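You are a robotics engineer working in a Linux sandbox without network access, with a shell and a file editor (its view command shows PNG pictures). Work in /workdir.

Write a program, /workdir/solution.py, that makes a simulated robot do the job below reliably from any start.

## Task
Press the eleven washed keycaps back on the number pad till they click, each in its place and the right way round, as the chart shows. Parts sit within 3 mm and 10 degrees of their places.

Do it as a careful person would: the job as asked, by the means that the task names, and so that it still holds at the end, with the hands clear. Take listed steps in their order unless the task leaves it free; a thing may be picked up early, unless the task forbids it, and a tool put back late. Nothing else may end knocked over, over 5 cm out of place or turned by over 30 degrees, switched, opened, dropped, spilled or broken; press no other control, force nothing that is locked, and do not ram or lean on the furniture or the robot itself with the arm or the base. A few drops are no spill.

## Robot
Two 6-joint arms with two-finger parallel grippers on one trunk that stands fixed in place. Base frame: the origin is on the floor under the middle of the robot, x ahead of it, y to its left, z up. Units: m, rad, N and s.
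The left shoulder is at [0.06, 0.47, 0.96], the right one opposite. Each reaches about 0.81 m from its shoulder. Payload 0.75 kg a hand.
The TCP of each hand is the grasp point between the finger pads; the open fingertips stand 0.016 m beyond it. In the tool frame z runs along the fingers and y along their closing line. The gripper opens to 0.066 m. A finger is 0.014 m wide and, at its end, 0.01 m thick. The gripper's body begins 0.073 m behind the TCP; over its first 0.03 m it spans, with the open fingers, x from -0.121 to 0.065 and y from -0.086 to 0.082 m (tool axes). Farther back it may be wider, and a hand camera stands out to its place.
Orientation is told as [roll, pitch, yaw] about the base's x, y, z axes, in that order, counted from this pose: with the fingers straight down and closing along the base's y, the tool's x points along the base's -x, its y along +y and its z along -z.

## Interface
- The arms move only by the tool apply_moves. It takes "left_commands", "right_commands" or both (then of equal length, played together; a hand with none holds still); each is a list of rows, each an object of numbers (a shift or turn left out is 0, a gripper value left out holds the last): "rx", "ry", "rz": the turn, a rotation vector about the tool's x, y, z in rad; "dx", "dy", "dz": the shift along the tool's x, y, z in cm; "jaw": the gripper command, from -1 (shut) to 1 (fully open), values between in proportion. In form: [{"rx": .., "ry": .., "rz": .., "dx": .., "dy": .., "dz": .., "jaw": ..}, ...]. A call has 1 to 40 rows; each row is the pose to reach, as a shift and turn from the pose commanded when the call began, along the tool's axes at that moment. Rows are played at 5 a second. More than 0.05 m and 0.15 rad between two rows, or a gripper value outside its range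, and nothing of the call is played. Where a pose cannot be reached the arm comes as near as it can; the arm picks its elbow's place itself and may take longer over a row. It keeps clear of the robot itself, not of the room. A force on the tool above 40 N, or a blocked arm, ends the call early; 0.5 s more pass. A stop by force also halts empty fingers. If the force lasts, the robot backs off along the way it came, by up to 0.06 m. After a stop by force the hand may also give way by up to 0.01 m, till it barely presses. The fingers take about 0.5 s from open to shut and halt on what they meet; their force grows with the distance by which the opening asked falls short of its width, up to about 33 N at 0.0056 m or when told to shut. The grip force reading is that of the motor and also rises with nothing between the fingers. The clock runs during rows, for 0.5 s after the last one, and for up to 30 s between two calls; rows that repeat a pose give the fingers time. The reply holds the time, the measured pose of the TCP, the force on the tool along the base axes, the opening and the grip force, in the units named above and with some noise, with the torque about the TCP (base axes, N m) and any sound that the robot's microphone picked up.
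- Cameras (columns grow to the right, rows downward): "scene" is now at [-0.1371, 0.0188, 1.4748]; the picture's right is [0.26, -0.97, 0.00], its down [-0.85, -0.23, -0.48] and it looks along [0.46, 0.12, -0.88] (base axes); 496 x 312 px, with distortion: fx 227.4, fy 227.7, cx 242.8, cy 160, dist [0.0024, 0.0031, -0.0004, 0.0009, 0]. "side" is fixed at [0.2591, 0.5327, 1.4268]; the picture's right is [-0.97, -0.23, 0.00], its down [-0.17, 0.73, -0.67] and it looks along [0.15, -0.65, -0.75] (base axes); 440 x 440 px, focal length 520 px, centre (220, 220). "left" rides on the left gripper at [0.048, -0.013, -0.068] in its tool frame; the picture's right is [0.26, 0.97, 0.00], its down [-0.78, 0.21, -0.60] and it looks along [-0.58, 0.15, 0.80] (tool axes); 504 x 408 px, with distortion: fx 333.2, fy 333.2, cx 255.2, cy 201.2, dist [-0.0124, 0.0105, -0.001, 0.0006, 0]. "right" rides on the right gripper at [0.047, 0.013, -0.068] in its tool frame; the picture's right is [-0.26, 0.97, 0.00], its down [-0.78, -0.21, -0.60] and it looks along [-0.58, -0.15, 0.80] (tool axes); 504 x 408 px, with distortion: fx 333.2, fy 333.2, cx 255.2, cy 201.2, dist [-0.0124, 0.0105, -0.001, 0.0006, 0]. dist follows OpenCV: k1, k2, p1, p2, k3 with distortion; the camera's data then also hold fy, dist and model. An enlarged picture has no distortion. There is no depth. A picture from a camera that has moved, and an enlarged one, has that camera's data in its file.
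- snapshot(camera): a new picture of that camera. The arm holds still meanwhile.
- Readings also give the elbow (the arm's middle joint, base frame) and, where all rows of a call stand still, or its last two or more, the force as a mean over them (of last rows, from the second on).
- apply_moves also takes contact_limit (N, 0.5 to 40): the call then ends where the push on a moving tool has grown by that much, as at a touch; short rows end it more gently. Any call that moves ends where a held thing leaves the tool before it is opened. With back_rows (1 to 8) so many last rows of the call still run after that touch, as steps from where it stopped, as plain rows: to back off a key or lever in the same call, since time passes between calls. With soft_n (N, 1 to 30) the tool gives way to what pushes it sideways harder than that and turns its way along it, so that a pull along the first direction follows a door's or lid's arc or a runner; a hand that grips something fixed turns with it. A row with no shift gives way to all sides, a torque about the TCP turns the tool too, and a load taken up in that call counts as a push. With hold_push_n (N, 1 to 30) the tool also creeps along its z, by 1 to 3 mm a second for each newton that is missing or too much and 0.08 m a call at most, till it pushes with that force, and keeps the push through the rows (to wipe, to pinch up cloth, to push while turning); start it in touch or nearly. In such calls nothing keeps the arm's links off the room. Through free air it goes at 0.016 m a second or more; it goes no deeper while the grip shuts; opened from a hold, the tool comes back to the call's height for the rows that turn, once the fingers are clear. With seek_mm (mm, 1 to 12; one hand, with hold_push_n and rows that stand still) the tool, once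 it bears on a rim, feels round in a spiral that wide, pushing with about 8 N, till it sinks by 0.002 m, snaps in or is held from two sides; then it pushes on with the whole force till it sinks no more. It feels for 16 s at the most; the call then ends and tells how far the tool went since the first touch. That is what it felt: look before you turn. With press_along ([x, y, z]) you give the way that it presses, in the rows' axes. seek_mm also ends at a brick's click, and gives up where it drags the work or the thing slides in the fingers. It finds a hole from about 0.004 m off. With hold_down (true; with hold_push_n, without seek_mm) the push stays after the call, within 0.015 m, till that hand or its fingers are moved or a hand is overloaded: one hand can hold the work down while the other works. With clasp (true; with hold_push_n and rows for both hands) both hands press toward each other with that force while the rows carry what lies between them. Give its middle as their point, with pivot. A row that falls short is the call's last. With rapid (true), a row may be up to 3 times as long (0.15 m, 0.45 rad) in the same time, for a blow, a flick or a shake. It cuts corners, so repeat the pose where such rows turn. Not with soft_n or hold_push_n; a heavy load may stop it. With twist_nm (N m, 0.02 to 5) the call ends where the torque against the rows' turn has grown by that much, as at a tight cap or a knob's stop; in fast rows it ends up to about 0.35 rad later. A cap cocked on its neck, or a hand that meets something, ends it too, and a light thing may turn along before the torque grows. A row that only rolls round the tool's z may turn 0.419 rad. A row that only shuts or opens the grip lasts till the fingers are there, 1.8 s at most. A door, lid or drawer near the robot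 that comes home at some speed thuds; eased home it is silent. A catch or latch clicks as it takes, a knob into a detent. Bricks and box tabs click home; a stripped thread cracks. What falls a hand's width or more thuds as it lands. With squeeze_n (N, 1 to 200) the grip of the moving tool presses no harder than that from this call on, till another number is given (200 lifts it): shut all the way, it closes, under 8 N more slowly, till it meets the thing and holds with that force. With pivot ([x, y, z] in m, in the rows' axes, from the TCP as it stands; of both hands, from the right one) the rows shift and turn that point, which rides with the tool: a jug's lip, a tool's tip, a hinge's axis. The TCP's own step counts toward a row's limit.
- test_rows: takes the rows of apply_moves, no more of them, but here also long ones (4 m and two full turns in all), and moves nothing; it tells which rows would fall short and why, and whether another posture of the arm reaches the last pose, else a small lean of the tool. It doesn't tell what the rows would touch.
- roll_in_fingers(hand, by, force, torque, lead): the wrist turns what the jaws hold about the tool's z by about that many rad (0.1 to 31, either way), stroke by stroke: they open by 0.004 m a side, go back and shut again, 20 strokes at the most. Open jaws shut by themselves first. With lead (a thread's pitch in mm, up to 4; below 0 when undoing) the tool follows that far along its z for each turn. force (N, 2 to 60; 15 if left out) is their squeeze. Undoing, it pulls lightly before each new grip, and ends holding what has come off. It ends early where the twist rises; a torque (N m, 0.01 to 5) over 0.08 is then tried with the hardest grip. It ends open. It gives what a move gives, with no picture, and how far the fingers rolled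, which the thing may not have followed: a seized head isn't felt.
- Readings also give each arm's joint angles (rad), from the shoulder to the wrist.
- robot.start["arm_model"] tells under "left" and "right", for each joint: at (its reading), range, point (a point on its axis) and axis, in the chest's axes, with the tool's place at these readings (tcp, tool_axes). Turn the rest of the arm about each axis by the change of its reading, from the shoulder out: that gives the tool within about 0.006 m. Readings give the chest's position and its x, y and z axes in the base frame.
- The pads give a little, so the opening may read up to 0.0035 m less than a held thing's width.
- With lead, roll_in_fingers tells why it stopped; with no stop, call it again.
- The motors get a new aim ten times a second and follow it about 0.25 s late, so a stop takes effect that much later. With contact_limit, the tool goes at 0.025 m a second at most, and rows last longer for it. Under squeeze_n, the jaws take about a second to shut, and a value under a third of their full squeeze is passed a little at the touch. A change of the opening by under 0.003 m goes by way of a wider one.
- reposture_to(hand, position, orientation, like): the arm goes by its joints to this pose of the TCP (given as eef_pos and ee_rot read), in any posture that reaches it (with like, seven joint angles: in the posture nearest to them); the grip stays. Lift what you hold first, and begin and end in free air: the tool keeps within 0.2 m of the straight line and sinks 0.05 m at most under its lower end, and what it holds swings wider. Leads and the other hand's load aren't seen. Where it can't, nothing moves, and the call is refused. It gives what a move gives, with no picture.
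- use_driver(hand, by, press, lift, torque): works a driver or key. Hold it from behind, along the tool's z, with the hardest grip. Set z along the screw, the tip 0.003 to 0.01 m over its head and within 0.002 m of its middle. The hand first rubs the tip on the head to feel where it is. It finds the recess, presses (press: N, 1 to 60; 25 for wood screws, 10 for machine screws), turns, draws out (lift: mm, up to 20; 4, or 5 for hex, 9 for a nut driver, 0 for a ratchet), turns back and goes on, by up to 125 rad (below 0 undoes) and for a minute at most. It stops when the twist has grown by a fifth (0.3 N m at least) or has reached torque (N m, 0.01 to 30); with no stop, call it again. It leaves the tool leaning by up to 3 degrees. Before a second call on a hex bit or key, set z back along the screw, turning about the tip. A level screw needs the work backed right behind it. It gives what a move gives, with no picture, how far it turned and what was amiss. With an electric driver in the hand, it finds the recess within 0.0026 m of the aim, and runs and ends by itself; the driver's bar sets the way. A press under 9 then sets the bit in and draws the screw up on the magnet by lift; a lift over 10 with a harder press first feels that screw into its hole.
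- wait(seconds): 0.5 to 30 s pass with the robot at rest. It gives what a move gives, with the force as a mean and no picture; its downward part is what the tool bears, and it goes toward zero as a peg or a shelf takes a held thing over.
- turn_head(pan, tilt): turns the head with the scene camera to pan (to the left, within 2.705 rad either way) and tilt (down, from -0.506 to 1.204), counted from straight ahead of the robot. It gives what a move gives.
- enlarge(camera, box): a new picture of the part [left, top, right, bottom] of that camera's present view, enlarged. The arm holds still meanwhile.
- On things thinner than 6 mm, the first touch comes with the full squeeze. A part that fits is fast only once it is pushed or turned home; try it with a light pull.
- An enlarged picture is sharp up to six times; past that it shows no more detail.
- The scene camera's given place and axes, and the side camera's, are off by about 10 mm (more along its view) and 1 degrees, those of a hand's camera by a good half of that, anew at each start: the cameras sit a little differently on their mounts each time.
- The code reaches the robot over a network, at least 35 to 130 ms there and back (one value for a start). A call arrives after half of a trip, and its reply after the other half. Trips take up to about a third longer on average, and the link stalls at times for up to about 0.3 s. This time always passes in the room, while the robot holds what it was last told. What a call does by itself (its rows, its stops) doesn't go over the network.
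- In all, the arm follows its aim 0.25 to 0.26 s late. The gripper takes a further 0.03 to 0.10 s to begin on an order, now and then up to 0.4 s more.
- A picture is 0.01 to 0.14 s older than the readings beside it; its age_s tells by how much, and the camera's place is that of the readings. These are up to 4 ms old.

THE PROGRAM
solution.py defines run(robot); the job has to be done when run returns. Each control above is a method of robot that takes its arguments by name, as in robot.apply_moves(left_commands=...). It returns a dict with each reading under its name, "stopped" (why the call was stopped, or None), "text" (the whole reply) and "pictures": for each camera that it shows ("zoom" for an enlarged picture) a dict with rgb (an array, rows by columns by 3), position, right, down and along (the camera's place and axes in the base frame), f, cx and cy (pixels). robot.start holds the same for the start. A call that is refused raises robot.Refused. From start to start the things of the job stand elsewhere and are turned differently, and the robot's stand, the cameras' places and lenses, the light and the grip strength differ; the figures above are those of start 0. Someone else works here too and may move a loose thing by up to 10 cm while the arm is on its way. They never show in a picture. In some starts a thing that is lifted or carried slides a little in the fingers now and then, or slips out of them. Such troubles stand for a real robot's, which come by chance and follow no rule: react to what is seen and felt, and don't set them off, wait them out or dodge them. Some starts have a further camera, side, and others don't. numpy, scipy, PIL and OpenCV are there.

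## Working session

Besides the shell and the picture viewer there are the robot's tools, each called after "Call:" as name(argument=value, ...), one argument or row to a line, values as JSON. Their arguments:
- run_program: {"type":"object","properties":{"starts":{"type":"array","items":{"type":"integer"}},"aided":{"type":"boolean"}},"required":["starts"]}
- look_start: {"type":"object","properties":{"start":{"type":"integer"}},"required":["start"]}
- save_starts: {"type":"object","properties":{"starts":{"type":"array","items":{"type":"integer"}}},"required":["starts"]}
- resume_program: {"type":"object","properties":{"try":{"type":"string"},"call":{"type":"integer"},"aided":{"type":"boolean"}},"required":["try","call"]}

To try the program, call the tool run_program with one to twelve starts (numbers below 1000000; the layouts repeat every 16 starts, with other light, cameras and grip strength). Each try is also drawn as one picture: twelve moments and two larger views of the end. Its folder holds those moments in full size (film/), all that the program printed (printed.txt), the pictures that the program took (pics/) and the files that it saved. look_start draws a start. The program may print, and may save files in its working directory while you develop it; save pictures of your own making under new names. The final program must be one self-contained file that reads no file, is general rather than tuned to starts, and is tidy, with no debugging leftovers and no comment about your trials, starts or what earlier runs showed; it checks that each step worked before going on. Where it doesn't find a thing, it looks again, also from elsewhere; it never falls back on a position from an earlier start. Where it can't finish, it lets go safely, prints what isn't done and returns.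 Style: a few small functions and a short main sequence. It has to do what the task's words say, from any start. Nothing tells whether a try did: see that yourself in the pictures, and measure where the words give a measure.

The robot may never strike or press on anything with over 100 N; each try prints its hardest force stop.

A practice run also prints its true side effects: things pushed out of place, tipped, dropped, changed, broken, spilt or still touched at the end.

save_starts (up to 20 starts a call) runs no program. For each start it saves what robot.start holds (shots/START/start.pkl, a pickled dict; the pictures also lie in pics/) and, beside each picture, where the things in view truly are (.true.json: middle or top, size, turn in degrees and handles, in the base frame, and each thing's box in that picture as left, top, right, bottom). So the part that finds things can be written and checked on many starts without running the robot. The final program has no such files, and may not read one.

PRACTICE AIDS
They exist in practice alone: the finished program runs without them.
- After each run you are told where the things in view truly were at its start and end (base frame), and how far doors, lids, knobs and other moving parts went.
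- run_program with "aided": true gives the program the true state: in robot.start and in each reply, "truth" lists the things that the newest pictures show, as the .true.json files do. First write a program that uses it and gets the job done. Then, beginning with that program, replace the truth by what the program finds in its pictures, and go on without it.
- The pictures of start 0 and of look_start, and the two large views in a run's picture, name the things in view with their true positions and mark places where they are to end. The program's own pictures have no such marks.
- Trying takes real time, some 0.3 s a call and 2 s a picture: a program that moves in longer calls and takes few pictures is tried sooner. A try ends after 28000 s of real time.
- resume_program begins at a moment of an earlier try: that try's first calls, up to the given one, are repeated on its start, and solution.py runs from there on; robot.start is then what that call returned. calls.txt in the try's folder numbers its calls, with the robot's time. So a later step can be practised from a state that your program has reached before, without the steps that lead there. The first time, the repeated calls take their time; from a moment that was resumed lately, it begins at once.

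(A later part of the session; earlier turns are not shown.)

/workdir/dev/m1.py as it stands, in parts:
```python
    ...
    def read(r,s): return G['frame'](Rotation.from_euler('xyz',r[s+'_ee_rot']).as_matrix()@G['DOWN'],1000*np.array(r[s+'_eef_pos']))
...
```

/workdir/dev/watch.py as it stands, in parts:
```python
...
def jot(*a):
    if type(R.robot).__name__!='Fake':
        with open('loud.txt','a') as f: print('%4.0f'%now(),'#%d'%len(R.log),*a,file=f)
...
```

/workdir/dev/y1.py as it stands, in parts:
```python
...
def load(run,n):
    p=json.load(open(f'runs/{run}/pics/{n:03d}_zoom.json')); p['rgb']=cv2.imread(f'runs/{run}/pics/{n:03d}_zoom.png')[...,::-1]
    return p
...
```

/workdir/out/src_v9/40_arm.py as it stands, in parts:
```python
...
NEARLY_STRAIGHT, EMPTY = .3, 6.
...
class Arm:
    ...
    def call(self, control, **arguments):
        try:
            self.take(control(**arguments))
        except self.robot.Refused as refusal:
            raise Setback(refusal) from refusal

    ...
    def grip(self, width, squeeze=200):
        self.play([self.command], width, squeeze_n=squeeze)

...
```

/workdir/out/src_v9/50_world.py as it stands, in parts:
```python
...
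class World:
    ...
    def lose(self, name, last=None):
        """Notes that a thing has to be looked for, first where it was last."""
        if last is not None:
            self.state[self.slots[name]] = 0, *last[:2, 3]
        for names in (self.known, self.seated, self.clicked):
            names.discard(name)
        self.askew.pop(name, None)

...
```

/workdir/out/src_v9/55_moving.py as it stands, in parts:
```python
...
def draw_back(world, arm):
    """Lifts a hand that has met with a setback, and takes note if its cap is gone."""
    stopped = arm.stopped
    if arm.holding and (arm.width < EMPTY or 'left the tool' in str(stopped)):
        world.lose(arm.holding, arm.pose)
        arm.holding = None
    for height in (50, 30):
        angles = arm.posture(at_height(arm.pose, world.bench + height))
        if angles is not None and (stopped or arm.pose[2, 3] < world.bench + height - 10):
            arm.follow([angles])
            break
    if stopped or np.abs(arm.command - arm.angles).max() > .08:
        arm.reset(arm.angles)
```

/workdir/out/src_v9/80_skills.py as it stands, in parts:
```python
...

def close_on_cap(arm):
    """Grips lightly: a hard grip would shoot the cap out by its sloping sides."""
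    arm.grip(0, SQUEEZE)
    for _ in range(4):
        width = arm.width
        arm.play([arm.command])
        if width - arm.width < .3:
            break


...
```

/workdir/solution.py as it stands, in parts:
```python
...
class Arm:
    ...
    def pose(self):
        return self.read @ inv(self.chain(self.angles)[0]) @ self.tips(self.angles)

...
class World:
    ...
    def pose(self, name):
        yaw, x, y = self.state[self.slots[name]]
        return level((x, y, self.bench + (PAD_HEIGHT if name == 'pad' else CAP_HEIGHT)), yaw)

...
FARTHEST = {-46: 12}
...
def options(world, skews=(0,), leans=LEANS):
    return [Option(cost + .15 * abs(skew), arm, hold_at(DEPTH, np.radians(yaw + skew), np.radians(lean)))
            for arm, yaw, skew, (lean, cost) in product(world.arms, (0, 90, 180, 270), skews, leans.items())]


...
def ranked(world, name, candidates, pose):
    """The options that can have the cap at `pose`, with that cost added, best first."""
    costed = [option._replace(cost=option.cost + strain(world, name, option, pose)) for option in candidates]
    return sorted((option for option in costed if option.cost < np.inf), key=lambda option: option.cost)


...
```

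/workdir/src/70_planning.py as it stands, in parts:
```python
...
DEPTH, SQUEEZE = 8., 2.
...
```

```bash
cd /workdir; cat dev/pr.py; cat dev/x15.py; cat dev/watch.py | head -80; sed -n 510,530p runs/036_start1/calls.txt | cut -c1-300; grep -n "" runs/036_start1/loud.txt | sed -n '1,400p' | grep -i -n "left the\|slip\|setback\|again" | head -30
```

```text
import pickle,sys,re,numpy as np
N=dict(zip('0123456789.','zero one two three four five six seven eight nine point'.split()),pad='number')
run,name,a,b=sys.argv[1:5]
start,log=pickle.load(open(f'runs/{run}/log.pkl','rb'))
for i in range(int(a),int(b)):
    n,k,r=log[i]; T={t['name'].split()[0]:t for t in r.get('truth') or []}
    side='left' if 'left_commands' in k else 'right'
    heard=re.findall('^heard.*',r['text'],re.M); t=T.get(N[name]); p=T.get('number')
    print(i+1,n[:5],'%.1f'%r.get('t',0),*( [side[0],np.round(np.array(r[side+'_eef_pos'])*1e3,1),r[side+'_ft_force'],'w%.1f'%(r[side+'_width']*1e3)] if n=='apply_moves' else []),heard or '',t and (t['centre'],t['foot_top_z'],t['yaw'],t['tilt']) or '',p and p['yaw'] or '')
_plan=plan; FORCED=set()
def plan(world,name):
    if name not in FORCED and name in '0.6891':
        FORCED.add(name)
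        o=ranked(world,name,options(world,(0,-18,18,-36,36),FARTHEST),world.pose(name))
        if o and o[0].cost<19:
            print('forced',name,round(o[0].cost,1)); jot('forced',name,round(o[0].cost,1)); return o[0],False
    return _plan(world,name)
def now(): return next((r['t'] for n,k,r in R.log[::-1] if 't' in r),0)
def jot(*a):
    if type(R.robot).__name__!='Fake':
        with open('loud.txt','a') as f: print('%4.0f'%now(),'#%d'%len(R.log),*a,file=f)
def say(*a):
    jot(*a)
    if LOUD[0] or a[0] in ('  ^',): print('%4.0f'%now(),'#%d'%len(R.log),*a)
def tr(name):
    t=R.truth.get(NAMES[name])
    if not t or NAMES['pad'] not in R.truth: return ''
    return 'T%s t%d'%(carry(inv(R.true('pad')@shift(*SEATS[name])),np.array(t['centre'])*1e3).round().astype(int),t['tilt'])
def fmt(T): return 'xyz %s rot %s'%(T[:3,3].round(1),np.degrees(untwist(T)[:3]).round(0))
def hfmt(h):
    lean=np.arcsin(h[2,0]); low=carry(h,finger_points(17,[0]))[:,2].min()
    return 'yaw %.0f lean %.0f roll %.0f xy %s low %.1f'%(np.degrees(wrapped(yaw_of(h)+np.pi)),np.degrees(lean),np.degrees(np.arcsin(h[2,1])),h[:2,3].round(1),low)
def watch(name,show):
    f=globals()[name]
    def g(*a,**k):
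        r=f(*a,**k); show(r,*a,**k); return r
    g.__name__=name; globals()[name]=g
COUNT=[0]; LOUD=[False]
_lt=Arm.lower_to
def lt(s,*a,**k): COUNT[0]+=1; return _lt(s,*a,**k)
Arm.lower_to=lt
_wi=World.__init__
def wi(s,*a):
    global W; W=s; _wi(s,*a)
World.__init__=wi
def n(): c=COUNT[0]; COUNT[0]=0; return 'n%d'%c
def holder(): return next(a for a in W.arms if a.holding)
def loud(*a):
    say(*a)
watch('plan',lambda r,w,name: loud('==',name,r[0].arm.side,'cost %.1f'%r[0].cost,hfmt(r[0].hold)[:18],'at',w.pose(name)[:2,3].round(),'' if r[1] else 'RELAY'))
watch('pick',lambda r,w,name: loud('  held',hfmt(inv(holder().held)),'w %.1f'%holder().width,n()))
_lg=let_go
def let_go(arm):
    name=arm.holding; loud('  let go',hfmt(inv(arm.held)),'from',fmt(inv(W.seat(name))@arm.pose@arm.held),'elbow %.2f'%arm.angles[2],n()); _lg(arm)
watch('see_on_stem',lambda r,w,arm,name: loud('  lies',r is not None and fmt(inv(w.seat(name))@r),tr(name)))
watch('press',lambda r,w,name: say('click',name))
watch('find_pad',lambda r,w: loud('pad',w.pose('pad')[:3,3]))
watch('calibrate',lambda r,w,a: loud(a.side,'fingers',a.in_camera[:3,3],'errors',np.degrees(a.errors[:6]),'bench %.1f'%w.bench))
watch('find_caps',lambda r,w: say('surveyed, missing',sorted(set(CAPS)-w.known)))
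def lie(w,name):
    if name in w.askew: return 'askew %s t%.0f'%(carry(inv(w.seat(name))@w.askew[name],CAP_MIDDLE).round().astype(int),np.degrees(tilt_of(w.askew[name])))
    return 'seated' if name in w.seated else 'upright'
watch('look_for',lambda r,w,name: loud('  found',name,lie(w,name),tr(name)))
def pfmt(w,name,o):
    p=w.askew[name]@o.hold
    return '%s gap %d cost %.1f firm %.1f axis %s %s z %.1f'%(o.arm.side[0],o.gap,o.cost,firmness(name,o.hold),o.hold[:3,1].round(1),hfmt(inv(w.pose('pad'))@p).split(' xy')[0],p[2,3]-w.pose('pad')[2,3])
watch('pinches',lambda r,w,name: r and loud('  pinch',pfmt(w,name,r[0])))
watch('retrieve',lambda r,w,name: loud('  lifted w %.1f'%holder().width,tr(name)))
watch('resting_place',lambda r,w,arm: tilt_of(r)>.3 and say('  put down at tilt %.0f'%np.degrees(tilt_of(r))))
_at=attempt
def attempt(world,step,*a):
    r=_at(world,step,*a)
    if r: jot('  ^',str(r)[:60],tr(a[0]) if a and a[0] in CAPS else '')
    if 'resumed' not in vars(R): SNAP[len(R.log)]=snapshot_state()
    return r
SNAP={}
def snapshot_state():
    return pickle.dumps(({k:v for k,v in vars(W).items() if k not in ('arms','last')},[{k:v for k,v in vars(a).items() if k!='robot'} for a in W.arms],R.truth))
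def restore(robot,run,call):
    start,snap=pickle.load(open(f'/workdir/runs/{run}/snap.pkl','rb')); state,arms,truth=pickle.loads(snap[call])
    robot.start=start; robot.truth={**truth,**robot.truth}
    A=[Arm(robot,v['side']) for v in arms]
    for a,v in zip(A,arms): vars(a).update(v)
    w=World(A); vars(w).update(state)
    for n,a in enumerate(A): a.errors=w.state[12*n:12*n+12]
    return w
def main(robot):
    global R; R=robot
    try: job(robot)
    finally: pickle.dump((robot.start,SNAP),open('snap.pkl','wb'))
510 796.4 s apply_moves
511 798.4 s apply_moves
512 800.4 s apply_moves
513 802.7 s apply_moves
514 803.5 s apply_moves
515 803.5 s enlarge
516 809.0 s apply_moves
517 810.4 s apply_moves
518 812.7 s apply_moves
519 814.5 s apply_moves
520 815.3 s reposture_to
521 819.9 s apply_moves
522 822.3 s apply_moves
523 826.1 s apply_moves
524 826.1 s enlarge
525 826.9 s enlarge
526 828.1 s enlarge
527 829.2 s enlarge
528 830.3 s enlarge
529 834.0 s apply_moves
530 834.1 s enlarge
71:71: 815 #520   ^ stopped in row 7 (left hand): the held thing left the tool;  T[ 93 -68  37] t4
```

```bash
cd /workdir; cat > dev/y13.py <<'EOF'
import pickle,glob,re,sys
for f in sorted(glob.glob('runs/*/log.pkl')):
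    try: start,log=pickle.load(open(f,'rb'))
    except Exception as e: continue
    for i,(n,k,r) in enumerate(log):
        if r.get('stopped') and 'left the tool' in str(r['stopped']):
            side='left' if 'left_commands' in k else 'right'
            ws=[]
            for j in range(i-1,min(i+4,len(log))):
                rr=log[j][2]
                if side+'_width' in rr: ws.append('%s:%.1f/%.0fN'%(log[j][0][:3],rr[side+'_width']*1e3,rr[side+'_finger_force']))
            print(f.split('/')[1],i+1,*ws)
EOF
python3 dev/y13.py | tail -90; python3 - <<'EOF'
import pickle
start,log=pickle.load(open('/workdir/runs/036_start1/log.pkl','rb'))
print(log[517][2]['text'])
EOF
```

```text
026_start103 133 app:14.3/1N app:0.3/17N app:0.3/16N rep:0.3/16N app:65.9/0N
026_start103 211 app:14.2/3N app:3.8/0N app:0.0/17N rep:0.0/17N app:65.5/0N
026_start103 231 app:14.6/4N app:0.1/19N app:0.1/19N rep:0.1/19N app:65.7/0N
026_start103 252 app:16.4/2N app:0.0/0N app:0.0/0N rep:0.0/0N app:65.8/0N
026_start28 241 app:16.1/2N app:6.1/0N app:0.0/4N rep:0.0/5N app:65.9/0N
026_start28 265 app:16.8/2N app:1.9/1N app:0.1/20N rep:0.1/20N app:66.1/0N
026_start28 287 app:16.2/2N app:0.3/0N app:0.3/0N rep:0.3/0N app:66.2/0N
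026_start28 308 app:8.2/2N app:0.0/0N app:0.0/0N rep:0.0/0N app:30.9/0N
026_start28 321 app:12.0/1N app:0.0/10N app:0.0/10N rep:0.0/10N app:65.7/0N
027_start44 354 app:10.6/2N app:0.1/16N app:0.1/16N rep:0.1/16N app:65.6/0N
027_start44 376 app:18.0/3N app:8.1/0N app:0.0/3N rep:0.0/2N app:65.9/0N
027_start44 404 app:4.6/2N app:0.2/17N app:0.2/18N rep:0.2/17N app:65.7/0N
027_start44 471 app:14.4/2N app:0.0/16N app:0.0/16N rep:0.0/16N app:65.8/0N
027_start44 524 app:13.7/2N app:1.2/3N app:0.1/0N rep:0.1/0N app:41.9/0N
027_start50 396 app:0.0/10N app:0.0/11N rep:0.0/11N app:66.0/0N
027_start50 421 app:14.3/4N app:0.9/0N app:0.9/0N rep:0.9/0N app:65.6/0N
027_start50 460 app:15.5/4N app:0.0/15N app:0.0/15N rep:0.0/15N app:65.9/0N
027_start50 647 app:0.0/10N app:0.0/10N rep:0.0/9N app:65.8/0N
027_start50 670 app:8.0/0N app:0.3/0N rep:0.3/0N app:66.1/0N
027_start63 595 app:13.7/3N app:4.0/4N app:0.0/24N rep:0.0/24N app:40.1/0N
027_start63 612 app:26.7/0N app:7.1/3N app:0.0/6N rep:0.0/6N app:41.8/0N
027_start63 672 app:14.9/4N app:2.4/0N app:0.0/26N rep:0.0/26N app:66.2/0N
029_start112 104 app:0.0/8N app:0.0/7N app:0.0/8N rep:0.0/8N
029_start112 105 app:0.0/8N app:0.0/7N app:0.0/8N rep:0.0/8N app:65.9/0N
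030_start122 137 app:16.0/2N app:6.7/0N app:0.0/2N rep:0.0/2N app:65.7/0N
030_start122 233 app:15.6/2N app:0.1/0N app:0.0/0N rep:0.0/0N app:65.9/0N
036_start1 518 app:19.5/3N app:15.2/5N app:15.3/4N rep:15.3/3N app:15.3/4N
t: 812.7
left_eef_pos: [0.4011, -0.1515, 0.7598]
left_ee_rot: [0.08, -0.7, -1.159]
left_ft_force: [-2.4, 5.2, 1.7]
left_torque: [-0.06, -0.06, 0.01]
left_width: 0.0152
left_finger_force: 5.4
left_joint angles: [1.077, 1.176, 0.0, 0.761, -0.058, 0.503, -0.012]
left_elbow: [0.2019, 0.2039, 1.0188]
right_eef_pos: [0.2666, -0.4176, 1.0209]
right_ee_rot: [0.058, 0.052, -0.061]
right_ft_force: [0.3, 0.9, 0.0]
right_torque: [-0.04, 0.03, 0.02]
right_width: 0.0001
right_finger_force: 23.6
right_joint angles: [0.183, -0.452, 0.0, 2.143, 0.07, 1.489, 0.237]
right_elbow: [-0.0156, -0.4833, 1.2538]
left joints allow a turn about the tool's z of: [2.967, -2.967]
chest position: [0.0, 0.0001, 0.96]
chest axes: [[1.0, 0.0, 0.0], [0.0, 1.0, 0.0], [0.0, 0.0, 1.0]]
head pan, tilt: [-0.396, 0.885]
stopped in row 7 (left hand): the held thing left the tool; the commanded pose is now the measured one
```

```bash
cd /workdir; cat src/50_world.py src/60_looking.py src/70_planning.py
```

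```text
# ---------------------------------------------------------------- what is where

DECK_FRONT, DECK_TOP = 180., 845.
USUAL_BENCH, SWITCH_TOP, STEM_TOP = 760., -11.5, -7.3


class World:
    """A Kalman filter over the arms' errors, the bench's height and the places of the things on it.

    A cap is `known` while it stands on the bench, `seated` once it is on its stem, and then `clicked`.
    One that has fallen and lies in any other way is `askew`.
    """

    def __init__(self, arms):
        self.arms = arms
        self.slots = {name: slice(25 + 3 * n, 28 + 3 * n) for n, name in enumerate(['pad'] + CAPS)}
        self.state = np.zeros(25 + 3 * len(self.slots))
        self.state[24] = USUAL_BENCH
        errors = np.r_[np.radians([1.5, 1, 1, 2.5, 2, 2.5, .4, .4, .4]), 1, .5, .5]
        self.doubt = np.diag(np.r_[errors, errors, 30, np.ones(3 * len(self.slots))] ** 2)
        self.last = {}
        for n, arm in enumerate(arms):
            arm.errors = self.state[12 * n:12 * n + 12]
            self.last[arm] = arm.angles
        self.known, self.seated, self.clicked = set(), set(), set()
        self.askew, self.places, self.failures = {}, [], []

    @property
    def bench(self):
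        return self.state[24]

    @property
    def loose(self):
        """How many of the caps that had clicked have popped off since, going by the sounds."""
        return len(self.clicked) - sum(arm.clicks - len(arm.pops) for arm in self.arms)

    def pose(self, name):
        yaw, x, y = self.state[self.slots[name]]
        return level((x, y, self.bench + (PAD_HEIGHT if name == 'pad' else CAP_HEIGHT)), yaw)

    def seat(self, name):
        return self.pose('pad') @ shift(*SEATS[name])

    def put(self, name, pose):
        """Starts afresh with a thing at about this pose."""
        slot = self.slots[name]
        self.state[slot] = yaw_of(pose), *pose[:2, 3]
        self.doubt[slot], self.doubt[:, slot] = 0, 0
        self.doubt[slot, slot] = np.diag([.2, 15, 15]) ** 2
        self.known.add(name)
        self.places += list(rectangle(pose @ shift(*PAD_MIDDLE), PAD_HALF)[:, :2]) if name == 'pad' else [pose[:2, 3]]

    def lose(self, name, last=None):
        """Notes that a thing has to be looked for, first where it was last."""
        if last is not None:
            self.state[self.slots[name]] = 0, *last[:2, 3]
        for names in (self.known, self.seated, self.clicked):
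            names.discard(name)
        self.askew.pop(name, None)

    def nudge(self, name):
        """Allows for a thing having been pushed a little."""
        slot = self.slots[name]
        self.doubt[slot, slot] += np.diag([.02, 2, 2]) ** 2

    def expect(self, arm, name):
        """A thing's pose in the camera's frame, its covariance, and how it depends on the state."""
        first = 12 * self.arms.index(arm)
        joints = range(first, first + 6)
        self.doubt[joints, joints] += (.002 * np.abs(arm.angles - self.last[arm]).max()) ** 2
        self.last[arm] = arm.angles
        pose, camera = self.pose(name), arm.camera
        effect = np.zeros((6, len(self.state)))
        effect[:, joints] = -adjoint(inv(pose)) @ arm.chain(arm.angles + arm.errors[:6])[1]
        effect[:, first + 6:first + 12] = -adjoint(inv(pose) @ camera @ arm.in_camera)
        effect[5, 24] = 1
        effect[2:5, self.slots[name]] = np.block([[1, np.zeros(2)], [np.zeros((2, 1)), pose[:2, :2].T]])
        return inv(camera) @ pose, effect @ self.doubt @ effect.T + spread(.2, .3), effect

    def learn(self, expected, pose, doubt):
        guess, prior, effect = expected
        gain = self.doubt @ effect.T @ inv(prior)
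        self.state += gain @ untwist(inv(guess) @ pose)
        self.doubt -= gain @ (prior - doubt) @ gain.T

    def blocks(self):
        """Level boxes around all that is on the bench: {name: (pose of the top, half size)}."""
        blocks = {name: (self.pose(name), half_size(name) + 2.5) for name in self.known}
        if 'pad' in self.known:
            pad = self.pose('pad')
            blocks['pad'] = pad @ shift(*PAD_MIDDLE[:2], SWITCH_TOP), PAD_HALF + 2.5
            for name, (x, y, _) in SEATS.items():
                if name in FIXED or name in self.seated:
                    blocks[name] = pad @ shift(x, y, 0), half_size(name) - .5
                else:
                    blocks[name, 'stem'] = pad @ shift(x, y, STEM_TOP), np.full(2, 3.5)
        for name, pose in self.askew.items():
            corners = carry(pose, cap_corners(name))
            blocks[name] = shift(*corners.mean(0)[:2], corners[:, 2].max()), np.ptp(corners, axis=0)[:2] / 2
        return blocks

    def heights(self, points, ignore=()):
        """How far points lie above the things on the bench and the robot's deck."""
        tops = np.where(points[:, 0] < DECK_FRONT, DECK_TOP, -np.inf)
        low, high = points.min(0), points.max(0)
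        for name, (top, half) in self.blocks().items():
            if name not in ignore and norm((top[:3, 3].clip(low, high) - top[:3, 3])[:2]) < norm(half):
                over = (np.abs((points - top[:3, 3]) @ top[:3, :2]) < half).all(1)
                tops[over] = np.maximum(tops[over], top[2, 3])
        return points[:, 2] - tops

    def trespass(self, points):
        """How deep points reach into what may stand around the caps: the chart behind, parts at the sides."""
        if not self.places:
            return 0
        low, high = np.min(self.places, 0), np.max(self.places, 0)
        x, y, z = (points - (0, 0, self.bench)).T
        behind = np.minimum(x - high[0] - 25 - z / 2, 285 - z)
        beside = np.minimum(np.maximum(low[1] - y, y - high[1]) - 60, 88 - z)
        return max(0, behind.max()) + max(0, beside.max()) / 3


def surprise(expected, pose):
    """By how many standard deviations a pose differs from the expected one."""
    change = untwist(inv(expected[0]) @ pose)
    return np.sqrt(change @ np.linalg.solve(expected[1], change))


# ---------------------------------------------------------------- looking

def measure(world, arm, name, fit, start):
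    """Fits a thing from `start` and, if fit(...) accepts it, learns from that. Gives its pose in the room."""
    for _ in range(2):
        expected = world.expect(arm, name)
        result = fit(expected[0], expected[1], start)
        if result is not None and surprise(expected, result[0]) < 5:
            world.learn(expected, *result)
            return arm.camera @ result[0]
        result = fit(start, spread(4, 8), start)
        if result is None or tilt_of(arm.camera @ result[0]) > .2:
            return None
        start = result[0]
        world.put(name, arm.camera @ start)
    return None


def measure_pad(world, arm, view, start, least):
    """As measure, where at least that many of the pad's marks, and most of those in sight, must agree."""
    def fit(guess, doubt, start):
        pose, doubt, seen = fit_pad(view, world.seated, guess, doubt, start)
        good = sum(likeness > .75 for likeness in seen.values())
        return (pose, doubt) if good >= max(least, .7 * len(seen)) else None

    return measure(world, arm, 'pad', fit, start)


def measure_cap(world, arm, view, name, start):
    def fit(guess, doubt, start):
        pose, doubt, likeness = fit_cap(view, name, guess, doubt, start)
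        return (pose, doubt) if likeness > .95 and right_way_up(view, name, pose) else None

    return measure(world, arm, name, fit, start)


def look_at_pad(world, arm):
    return arm.look(rectangle(world.pose('pad') @ shift(*PAD_MIDDLE), PAD_HALF + 2))


def see_pad(world, arm, view, reaches=(0, 6, 45)):
    """The pad's pose if it is about where it is expected, else None."""
    for reach in reaches:
        start = world.expect(arm, 'pad')[0]
        if reach:
            start = search_pad(view, start, reach, world.seated, range(-reach, reach + 1, 2))[1]
        pose = measure_pad(world, arm, view, start, 3 + reach // 15)
        if pose is not None:
            return pose
    return None


def see_cap(world, arm, name):
    """A cap's pose if it stands about where it is expected, else None."""
    view = arm.look(rectangle(world.pose(name), (20, 20)))
    found = search_caps(view, world.expect(arm, name)[0], 16, [name], range(-20, 21, 5), 30, crowded=True)
    return measure_cap(world, arm, view, name, found[0][2]) if found else None


def locate_cap(view, name, guess, reach=9):
    """A cap's pose near `guess`, which may be off by a tilt as well: (likeness, pose)."""
    pose, _, likeness = fit_cap(view, name, guess, spread(5, 1.5))
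    best = likeness, pose
    for tilt in ((0, 0), (.2, 0), (-.2, 0), (0, .2), (0, -.2), (.45, 0), (-.45, 0), (0, .45), (0, -.45)):
        if best[0] > .98:
            break
        plane = guess @ twist([*tilt, 0, 0, 0, 0])
        for _, _, pose in search_caps(view, plane, reach, [name], range(-24, 25, 8), 30, crowded=True)[:1]:
            for _ in range(2):
                pose, _, likeness = fit_cap(view, name, guess, spread(15, 3), pose)
            best = max(best, (likeness, pose), key=lambda trial: trial[0])
    return best


def see_held(arm):
    """Notes how the cap sits between the fingers, and raises if it isn't seen there."""
    view = arm.look(rectangle(arm.pose @ arm.held, (14, 14)))
    likeness, pose = locate_cap(view, arm.holding, arm.in_camera @ arm.held)
    held = inv(arm.in_camera) @ pose
    if likeness < .88 or abs(held[1, 3]) > 3.5 or norm((held - arm.held)[:3, 3]) > 8:
        raise Setback('the cap is not seen to sit between the fingers')
    arm.held = held


def identify(view, names, rough):
    """Which of these legends lies at a rough pose: (likeness, name, pose)."""
    trials = [trial for name in names for trial in search_caps(view, rough, 1.5, [name], ALL_ROUND, 28, .4)[:1]]
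    trials.sort(key=lambda trial: -trial[0])
    fits = [(name, *fit_cap(view, name, start, spread([1, 1, 8], [3, 3, 1.5]))) for _, name, start in trials[:3]]
    return max(((likeness, name, pose) for name, pose, _, likeness in fits if right_way_up(view, name, pose)),
               key=lambda fit: fit[0], default=(0, '', rough))


def spot_caps(world, arm, point):
    """Looks around a point of the bench and notes the caps that stand there. Gives the picture."""
    view = arm.look(rectangle(shift(*point), (85, 85)))
    names = [name for name in CAPS if name not in {*world.seated, *world.askew, arm.holding}]
    for _, _, rough in search_caps(view, inv(arm.camera) @ shift(*point), 105, names, ALL_ROUND, 20, .6)[:12]:
        likeness, name, pose = identify(view, names, rough)
        if likeness > .95 and not on_pad(world, (arm.camera @ pose)[:3, 3], 0):
            if name not in world.known:
                world.put(name, arm.camera @ pose)
            measure_cap(world, arm, view, name, pose)
    return view


def stations(world, around, reach):
    """Takes a camera over the bench, from `around` outward and then again from other sides; yields (arm, point)."""
    far = np.max(world.places, 0)[0] + 130
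    for turn, offset in ((0, 0), (.7, 65)):
        points = [np.r_[around + step, world.bench + CAP_HEIGHT]
                  for step in product(np.arange(-390, 391, 130) + offset, repeat=2) if norm(step) < reach]
        points = [point for point in points if DECK_FRONT < point[0] < far]
        while points:
            point = points.pop(np.argmin([norm(point[:2] - around) + .5 * min(
                norm((point - arm.pose[:3, 3])[:2]) for arm in world.arms) for point in points]))
            arm = nearest_arm(world, point)
            if view_from(world, arm, point, 270, turn):
                yield arm, point


def find_caps(world):
    """Looks over the bench around the pad till all caps are found."""
    for arm, point in stations(world, carry(world.pose('pad'), PAD_MIDDLE)[:2], 400):
        spot_caps(world, arm, point)
        if world.known.issuperset(CAPS):
            break


def on_pad(world, point, margin):
    return all(np.abs(carry(inv(world.pose('pad')), point) - PAD_MIDDLE)[:2] < PAD_HALF + margin)


def alike(pose, other):
    return pose[:3, 2] @ other[:3, 2] > .9


def see_askew(world, arm, name, point, reach, before=()):
    """Looks near a point for a cap that lies in any way, and notes it; tells whether it is there."""
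    def favour(pose):
        buried = world.heights(carry(camera @ pose, filling(name)), ['pad', name]) < 0
        return .15 * any(alike(pose, start) for start in starts) - buried.mean()

    view, camera = arm.look(rectangle(shift(*point), (reach + half_size(name)[0] + 10,) * 2)), arm.camera
    starts = [inv(camera) @ pose for pose in before]
    likeness, pose = fit_askew(view, name, inv(camera) @ shift(*point), reach, favour, starts)
    world.askew.pop(name, None)
    if likeness > .68:
        world.askew[name] = camera @ pose
    return likeness > .68


def see_askew_again(world, arm, name, before):
    middle = carry(before, CAP_MIDDLE)
    if on_pad(world, middle, 15):
        world.nudge('pad')
        see_pad(world, arm, look_at_pad(world, arm), (0, 6))
    return see_askew(world, arm, name, middle, 8, [before])


def make_sure(world, arm, name):
    """Looks from close by for the legend or the socket of what seems to be a cap; tells whether it shows."""
    seen = world.askew[name]
    middle = carry(seen, CAP_MIDDLE)
    along = (np.arctan2(seen[1, 2], seen[0, 2]) - bearing(arm, middle) + np.pi / 2) % np.pi - np.pi / 2
    for turn in along - np.sign(along) * np.array([0, np.pi / 2, np.pi]):
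        view_from(world, arm, middle, 140, turn, (-.4, -.25))
        if see_askew_again(world, arm, name, seen):
            if abs(unit((inv(world.askew[name]) @ arm.camera)[:3, 3])[2]) > .4:
                return True
    world.askew.pop(name, None)
    return False


def spot_askew(world, arm, name, points):
    """Looks at each point for a cap that lies askew; tells whether it is found."""
    home = arm.pose
    for point in points:
        if see_askew(world, arm, name, point, 16):
            if make_sure(world, arm, name):
                return True
            travel(world, arm, home)
    return False


def find_on_bench(world, name, around, reach):
    """Looks over the bench for a cap, upright or askew; tells whether it is found."""
    for arm, point in stations(world, around, reach):
        view = spot_caps(world, arm, point)
        if name in world.known:
            return True
        plane = shift(*point[:2], world.bench + 8)
        blobs = [carry(plane, blob) for blob in search_blobs(view, inv(arm.camera) @ plane, 84)]
        if spot_askew(world, arm, name, [blob for blob in blobs if world.heights(blob[None])[0] > 0][:4]):
            return True
    return False


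def spot_pad(world, arm, point):
    """Looks around a point for the pad, at any height that the bench may have; tells whether it is there."""
    steps = np.sqrt(world.doubt[24, 24]) * 3 // 20
    pose = shift(*point)
    for reach in (130, 25):
        view = arm.look(rectangle(pose, (reach + 50, reach + 50)))
        camera = arm.camera
        ray = (pose - camera)[:3, 3] / (pose - camera)[2, 3]
        planes = [inv(camera) @ shift(*pose[:3, 3] + ray * (point[2] + 20 * step - pose[2, 3]))
                  for step in np.arange(-steps, steps + 1)]
        _, start = max((search_pad(view, plane, reach, world.seated, range(0, 360, 3)) for plane in planes),
                       key=lambda trial: trial[0])
        pose = camera @ start
    start, _, seen = fit_pad(view, world.seated, start, spread(4, 15))
    if sum(likeness > .75 for likeness in seen.values()) < 9:
        return False
    world.put('pad', camera @ start)
    return measure_pad(world, arm, view, start, 9) is not None


def find_pad(world):
    """Looks for the pad from high above the bench: around its last place, or in front of the robot."""
    around = carry(world.pose('pad'), PAD_MIDDLE)[:2] if world.places else (430, 0)
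    world.known.discard('pad')
    for turn, step in product((0, .8), ((0, 0), (-90, 0), (90, 0), (0, 130), (0, -130), (0, 260), (0, -260))):
        point = np.r_[np.add(around, step), world.bench + PAD_HEIGHT]
        arm = nearest_arm(world, point)
        if view_from(world, arm, point, 360, turn) and spot_pad(world, arm, point):
            return
    world.known.discard('pad')
    raise Missing('the pad is nowhere to be seen')


def find_fingers(world, arm):
    """Measures where the fingers are in the camera; the brightest of several pictures shows them on a light ground."""
    views = {}
    for aside, swing in ((130, .7), (105, -.7)):
        view_from(world, arm, world.pose('pad')[:3, 3] + (-30, arm.outward * aside, 0), 240)
        home = arm.pose
        for width, turn in ((66, -swing), (66, 0), (42, 0), (42, swing)):
            pose = home @ twist([0, 0, turn, 0, 0, 0])
            arm.move(home if arm.posture(pose) is None else pose, width=width)
            view = arm.look()
            if width in views:
                view.gray = np.maximum(view.gray, views[width][0].gray)
            views[width] = view, arm.width
        pose, contrast = fit_fingers(list(views.values()), arm.in_camera)
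        if contrast > .21:
            break
    arm.in_camera = pose


def calibrate(world, arm):
    """Learns the arm's errors from pictures of the pad."""
    find_fingers(world, arm)
    for distance, turn in ((210, 0), (170, 1.2), (140, -1.2)):
        if view_from(world, arm, carry(world.pose('pad'), PAD_MIDDLE), distance, turn):
            if see_pad(world, arm, look_at_pad(world, arm), (45,)) is None:
                find_pad(world)


# ---------------------------------------------------------------- planning

DEPTH, SQUEEZE = 8., 2.
# Leaning fingertips give way backward as they press, by this much times the sine of the lean.
DRIFT = 3.
LEANS = {0: 0, -16: .8, -23: 1.1, -30: 1.6, -40: 3.5, 16: 1.2, 23: 1.8}
FARTHEST = {-46: 12}
RELAY, ROLLS = 4., (0, .17, -.17, .33, -.33)
Option = namedtuple('Option', 'cost arm hold gap', defaults=[9])


def hold_at(depth, yaw, lean):
    """The hand's pose on a cap, with the lowest part of the fingertips over the cap's middle."""
    return hand((0, 0, -depth), yaw, lean) @ shift(TIP * np.sign(lean), 0, 0)


def span(name, hold):
    """How wide the cap is between the fingers."""
    return np.ptp(cap_corners(name) @ hold[:3, 1])


def options(world, skews=(0,), leans=LEANS):
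    return [Option(cost + .15 * abs(skew), arm, hold_at(DEPTH, np.radians(yaw + skew), np.radians(lean)))
            for arm, yaw, skew, (lean, cost) in product(world.arms, (0, 90, 180, 270), skews, leans.items())]


def strain(world, name, option, pose):
    """A cost for having a cap at `pose` in this hold."""
    pose = pose @ option.hold
    angles = option.arm.posture(pose)
    if angles is None:
        return np.inf
    tight = np.array([angles[1] - 1.08, .6 - angles[2], .5 - angles[4], abs(angles[5]) - 2.7, abs(angles[3]) - 1.2])
    failed = np.sum([(abs(failure[:3, 1] @ pose[:3, 1]) > .93, norm((failure - pose)[:3, :3]) < .4)
                     for failure in world.failures if norm((failure - pose)[:3, 3]) < 15])
    return (10 * tight.clip(0).sum() + 2 * max(0, 1 - angles[2]) + 3 * failed
            + clash(world, pose, span(name, option.hold) + option.gap, ignore=[name]))


def ranked(world, name, candidates, pose):
    """The options that can have the cap at `pose`, with that cost added, best first."""
    costed = [option._replace(cost=option.cost + strain(world, name, option, pose)) for option in candidates]
    return sorted((option for option in costed if option.cost < np.inf), key=lambda option: option.cost)


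def release_height(world, name, hold):
    """How near to its seat the hand can take a cap before the fingers meet the keys around it."""
    tips = carry(world.seat(name) @ hold, finger_points(span(name, hold) + 3, (0, 5)))
    return max(6.5, .8 - world.heights(tips).min())


def placings(world, name):
    """The holds in which a cap can be brought to its seat, best first."""
    long_drop = 3.5 if name == '0' else .5
    drops = [option._replace(cost=option.cost + long_drop * (release_height(world, name, option.hold) > 8))
             for option in options(world)]
    return ranked(world, name, drops, world.seat(name) @ shift(0, 0, DEPTH + 1))


def plan(world, name):
    """How to take up a cap, and whether that hold will do for its seat as well."""
    placing, here = placings(world, name), world.pose(name)
    routes = [(option.cost, option, True) for option in ranked(world, name, placing, here)[:1]]
    if placing and not (routes and routes[0][0] < placing[0].cost + RELAY):
        holds = options(world, (0, -18, 18, -36, 36), LEANS | FARTHEST)
        routes += [(option.cost + placing[0].cost + RELAY, option, False)
                   for option in ranked(world, name, holds, here)[:1]]
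    if not routes:
        raise Setback('out of reach')
    return min(routes, key=lambda route: route[0])[1:]


def toppling(name, pose):
    """A cost for the turns that a cap will still need if it is let go so: it falls on the face under its middle."""
    up = pose[2, :3] / (*half_size(name), CAP_HEIGHT / 2)
    tilt = np.degrees(np.arctan2(np.abs(up[:2]).max(), up[2]))
    return np.interp(tilt, (0, 35, 48, 128, 142, 180), (0, 6, 14, 16, 23, 24))


def firmness(name, hold):
    """By how many mm a cap can slide out of a hold before the fingers come to a steep face or an edge."""
    x, y, z = carry(inv(hold), filling(name)).T
    slides = np.arange(9)
    between = (np.abs(x) < TIP - 1) & (z < -slides[:, None])
    widths = np.where(between, y, -99).max(1) - np.where(between, y, 99).min(1)
    return (np.clip(1 - (widths[0] - widths - .4 * slides) / 2, .3, 1) * (widths > 4))[1:].sum()


def pinch(world, name, turn):
    """How a hand that is turned so best closes on a cap that lies askew, as an option without an arm."""
    cap = world.askew[name]
    body = carry(cap, cap_corners(name)) @ turn
    steps = np.array([[(aside, 0, depth) for depth in np.arange(5, -12, -.75)] for aside in (0, -3, 3, -6, 6)])
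    places = ((body.min(0) + body.max(0)) / 2 + steps) @ turn.T
    trials = []
    for gap, cost in ((9, 0), (5, 1.5)):
        fingers = np.vstack([finger_points(np.ptp(body[:, 1]) + part * gap, (0, 6)) for part in (0, 1)])
        tips = places[:, :, None] + fingers @ turn.T
        room = np.minimum(world.heights(tips.reshape(-1, 3), [name]).reshape(tips.shape[:3]),
                          tips[..., 2] - world.bench - 2).min(2)
        for row, clear in zip(places, room > .3):
            hold = inv(cap) @ frame(turn, row[clear.argmax() if clear.any() else -1])
            off_middle = abs(carry(inv(hold), CAP_MIDDLE)[0])
            trials.append(Option(cost + off_middle / 6 + 60 / (firmness(name, hold) + 1), None, hold, gap))
    return min(trials, key=lambda trial: trial.cost)


def pinches(world, name):
    """The holds in which a cap that lies askew can be taken up and turned toward upright, best first."""
    cap, found = world.askew[name], []
    lines = [axis for axis in cap[:3, :3].T if abs(axis[2]) < .85]
    lines += list(world.pose('pad')[:3, :2].T) * on_pad(world, cap[:3, 3], 15)
    for line, side, roll, (lean, cost) in product(lines, (1, -1), ROLLS, LEANS.items()):
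        turn = (hand((0, 0, 0), np.arctan2(-side * line[0], side * line[1]))[:3, :3]
                @ rotation((roll, 0, 0)) @ rotation((0, np.radians(lean), 0)))
        option = pinch(world, name, turn)
        skew = np.arccos(np.abs(option.hold[:3, 1]).max().clip(0, 1))
        rest = min(toppling(name, hand((0, 0, 0), 0, np.radians(other)) @ inv(option.hold)) for other in LEANS)
        cost = option.cost + cost / 2 + 3 * abs(roll) + 6 * skew + rest / 2
        found += [option._replace(cost=cost, arm=arm) for arm in world.arms]
    return ranked(world, name, found, cap)


def free_spots(world):
    """Places on the bench, among those of the caps, where there is room to put one down: (cost, place)."""
    def free(spot, room):
        around = np.array(list(product(np.linspace(-room, room, 5), repeat=2))) + spot
        return world.heights(np.c_[around, np.full(len(around), world.bench)]).min() >= 0

    hull = cv2.convexHull(np.float32(world.places))
    pad = carry(world.pose('pad'), PAD_MIDDLE)[:2]
    spots = [pad + step for step in product(np.arange(-270, 271, 30.), repeat=2)] + world.places
    return [(0 if free(spot, 28) else 10, spot) for spot in spots
            if cv2.pointPolygonTest(hull, tuple(spot), True) > -1 and free(spot, half_size('0')[0])]


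def standing(world, arm, spot, yaw, lean):
    """The pose of the held cap just over a spot of the bench, for a hand that stands so."""
    tips = hand((0, 0, 0), yaw, lean)
    cap = tips @ arm.held
    points = np.vstack([carry(cap, cap_corners(arm.holding)), carry(tips, finger_points(arm.width, [0]))])
    return shift(*spot - cap[:2, 3], world.bench + 1 - points[:, 2].min()) @ cap


def resting_place(world, arm):
    """Where best to stand the held cap, so that it can be taken up again for its seat."""
    name, held = arm.holding, Option(0, arm, inv(arm.held))
    placing, seat = placings(world, name)[:8], world.seat(name)[:2, 3]
    leans = {np.radians(lean): cost / 2 + toppling(name, hand((0, 0, 0), 0, np.radians(lean)) @ arm.held)
             for lean, cost in LEANS.items()}
    trials = [(cramped + cost + (norm(spot - arm.pose[:2, 3]) + norm(spot - seat)) / 100, spot, lean)
              for cramped, spot in free_spots(world) for lean, cost in leans.items()]
    trials.sort(key=lambda trial: trial[0])
    best = np.inf, None
    for (cost, spot, lean), yaw in product(trials, np.radians(np.arange(0, 360, 30))):
        if cost + placing[0].cost + .5 > best[0]:
            break
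        there = standing(world, arm, spot, yaw, lean)
        cost += strain(world, name, held, there)
        if cost + placing[0].cost < best[0]:
            onward = ranked(world, name, placing, level((*spot, world.bench + CAP_HEIGHT), yaw_of(there)))
            best = min(best, (cost + (onward[0].cost if onward else 30), there), key=lambda trial: trial[0])
    if best[1] is None:
        raise Setback('there is no room to put the cap down')
    return best[1]
```

```bash
cd /workdir; python3 - <<'EOF'
import re
p='src/55_moving.py'; s=open(p).read()
old="""    stopped = arm.stopped
    if arm.holding and (arm.width < EMPTY or 'left the tool' in str(stopped)):
"""
new="""    stopped = arm.stopped
    if arm.holding and stopped:
        arm.call(arm.robot.wait, seconds=1)
    if arm.holding and arm.width < EMPTY:
"""
assert old in s; s=s.replace(old,new)
s=s.replace('''"""Lifts a hand that has met with a setback, and takes note if its cap is gone."""''','''"""Lifts a hand that has met with a setback. Its cap is gone if the fingers, given time, shut on nothing."""''')
open(p,'w').write(s)
p='src/80_skills.py'; s=open(p).read()
old='''def close_on_cap(arm):
    """Grips lightly: a hard grip would shoot the cap out by its sloping sides."""
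    arm.grip(0, SQUEEZE)
'''
new='''def close_on_cap(world, arm, name, cap):
    """Grips lightly: a hard grip would shoot the cap out by its sloping sides."""
    arm.holding, arm.held, arm.direct = name, inv(arm.pose) @ cap, False
    world.lose(name)
    arm.grip(0, SQUEEZE)
'''
assert old in s; s=s.replace(old,new)
old='''        close_on_cap(arm)
        arm.holding, arm.held, arm.direct = name, inv(arm.pose) @ cap, False
        world.known.discard(name)
'''
new='''        close_on_cap(world, arm, name, cap)
'''
assert old in s; s=s.replace(old,new)
old='''    close_on_cap(arm)
    arm.holding, arm.held, arm.direct = name, inv(arm.pose) @ world.askew[name], False
    world.lose(name)
'''
new='''    close_on_cap(world, arm, name, world.askew[name])
'''
assert old in s; s=s.replace(old,new)
open(p,'w').write(s)
EOF
grep -n "close_on_cap" src/*.py dev/*.py | head; cat dev/build.sh; ls dev; sed -n 1,80p dev/harness.py 2>/dev/null
```

```text
src/80_skills.py:10:def close_on_cap(world, arm, name, cap):
src/80_skills.py:39:        close_on_cap(world, arm, name, cap)
src/80_skills.py:69:    close_on_cap(world, arm, name, world.askew[name])
dev/x13.py:38:    global SQUEEZE; SQUEEZE=squeeze; close_on_cap(arm); SQUEEZE=2.; wd=arm.width; at2=(inv(pad)@arm.pose)[:3,3]-(inv(pad)@pose)[:3,3]
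#!/bin/sh
# build.sh extra files...
cd /workdir; cat src/[1-9]*.py dev/hooks.py "$@" > solution.py
a3.py
a4.py
a4b.py
a4c.py
a5.py
a6.py
build.sh
capcal.py
d1.py
d2.py
d3.py
e1.py
e2.py
e3.py
e4.py
e5.py
e6.py
e7.py
e8.py
f1.py
fingcal.py
h1.py
h2.py
h3.py
h4.py
h5.py
h6.py
hecal.py
hooks.py
kin.py
lg.py
lib0.py
lint.py
m1.py
mkleg.py
mont.py
ov.py
padcal.py
plot.py
pr.py
ps.py
ps2.py
q1.py
q10.py
q11.py
q12.py
q2.py
q3.py
q4.py
q5.py
q6.py
q7.py
q8.py
q9.py
r1.py
r2.py
r3.py
replay.py
rp.py
rq.py
stat.py
t_ik.py
t_ik2.py
t_vis.py
tw.py
watch.py
x1.py
x10.py
x11.py
x12.py
x13.py
x14.py
x15.py
x2.py
x3.py
x4.py
x5.py
x5lib.py
x6.py
x7.py
x8.py
x9.py
xlib.py
y1.py
y10.py
y11.py
y12.py
y13.py
y2.py
y3.py
y4.py
y5.py
y6.py
y7.py
y8.py
y9.py
```

```bash
cd /workdir; cat dev/hooks.py; cat > dev/x16.py <<'EOF'
_plan=plan; FORCED=set()
def plan(world,name):
    if name not in FORCED and name in '0.68913':
        FORCED.add(name)
        o=ranked(world,name,options(world,(-36,36),FARTHEST if name in '.91' else {-40:0,-30:0}),world.pose(name))
        if o and o[0].cost<22:
            jot('forced',name,round(o[0].cost,1)); return o[0],False
    return _plan(world,name)
EOF
sh dev/build.sh dev/watch.py dev/x16.py; python3 -c "import ast;ast.parse(open('solution.py').read())"
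```

```text
# ---- development only
import pickle,time,traceback
np.set_printoptions(precision=2,suppress=True,linewidth=220)
NAMES=dict(zip('0123456789.','zero one two three four five six seven eight nine point'.split()),pad='number')
BEGUN=time.time(); WALL=[2700]
class TimeUp(Exception): pass
class Spy:
    def __init__(s,robot):
        s.robot=robot; s.start=robot.start; s.Refused=robot.Refused; s.log=[]; s.truth={}; s.note(robot.start)
    def note(s,r):
        for t in r.get('truth') or []: s.truth[t['name'].split()[0]]=t
    def __getattr__(s,name):
        def call(**k):
            if time.time()-BEGUN>WALL[0] and type(s.robot).__name__!='Fake': raise TimeUp
            r=getattr(s.robot,name)(**k); s.note(r); s.log.append((name,k,r)); return r
        return call
    def true(s,name):
        t=s.truth[NAMES[name]]; T=level(np.array(t['centre'])*[1e3,1e3,0]+[0,0,t['foot_top_z'][1]*1e3],np.radians(t['yaw']))
        return T@shift(-9.5,-3,0) if name=='pad' else T
    def save(s):
        pickle.dump((s.start,s.log),open('log.pkl','wb'))
job=run
def run(robot):
    spy=Spy(robot)
    try: main(spy)
    except TimeUp: print('wall clock guard')
    except Exception: traceback.print_exc(); print(traceback.format_exc())
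    finally: spy.save(); print('calls',len(spy.log),'pictures',sum(n=='enlarge' for n,_,_ in spy.log),'cpu',round(time.process_time()))
```

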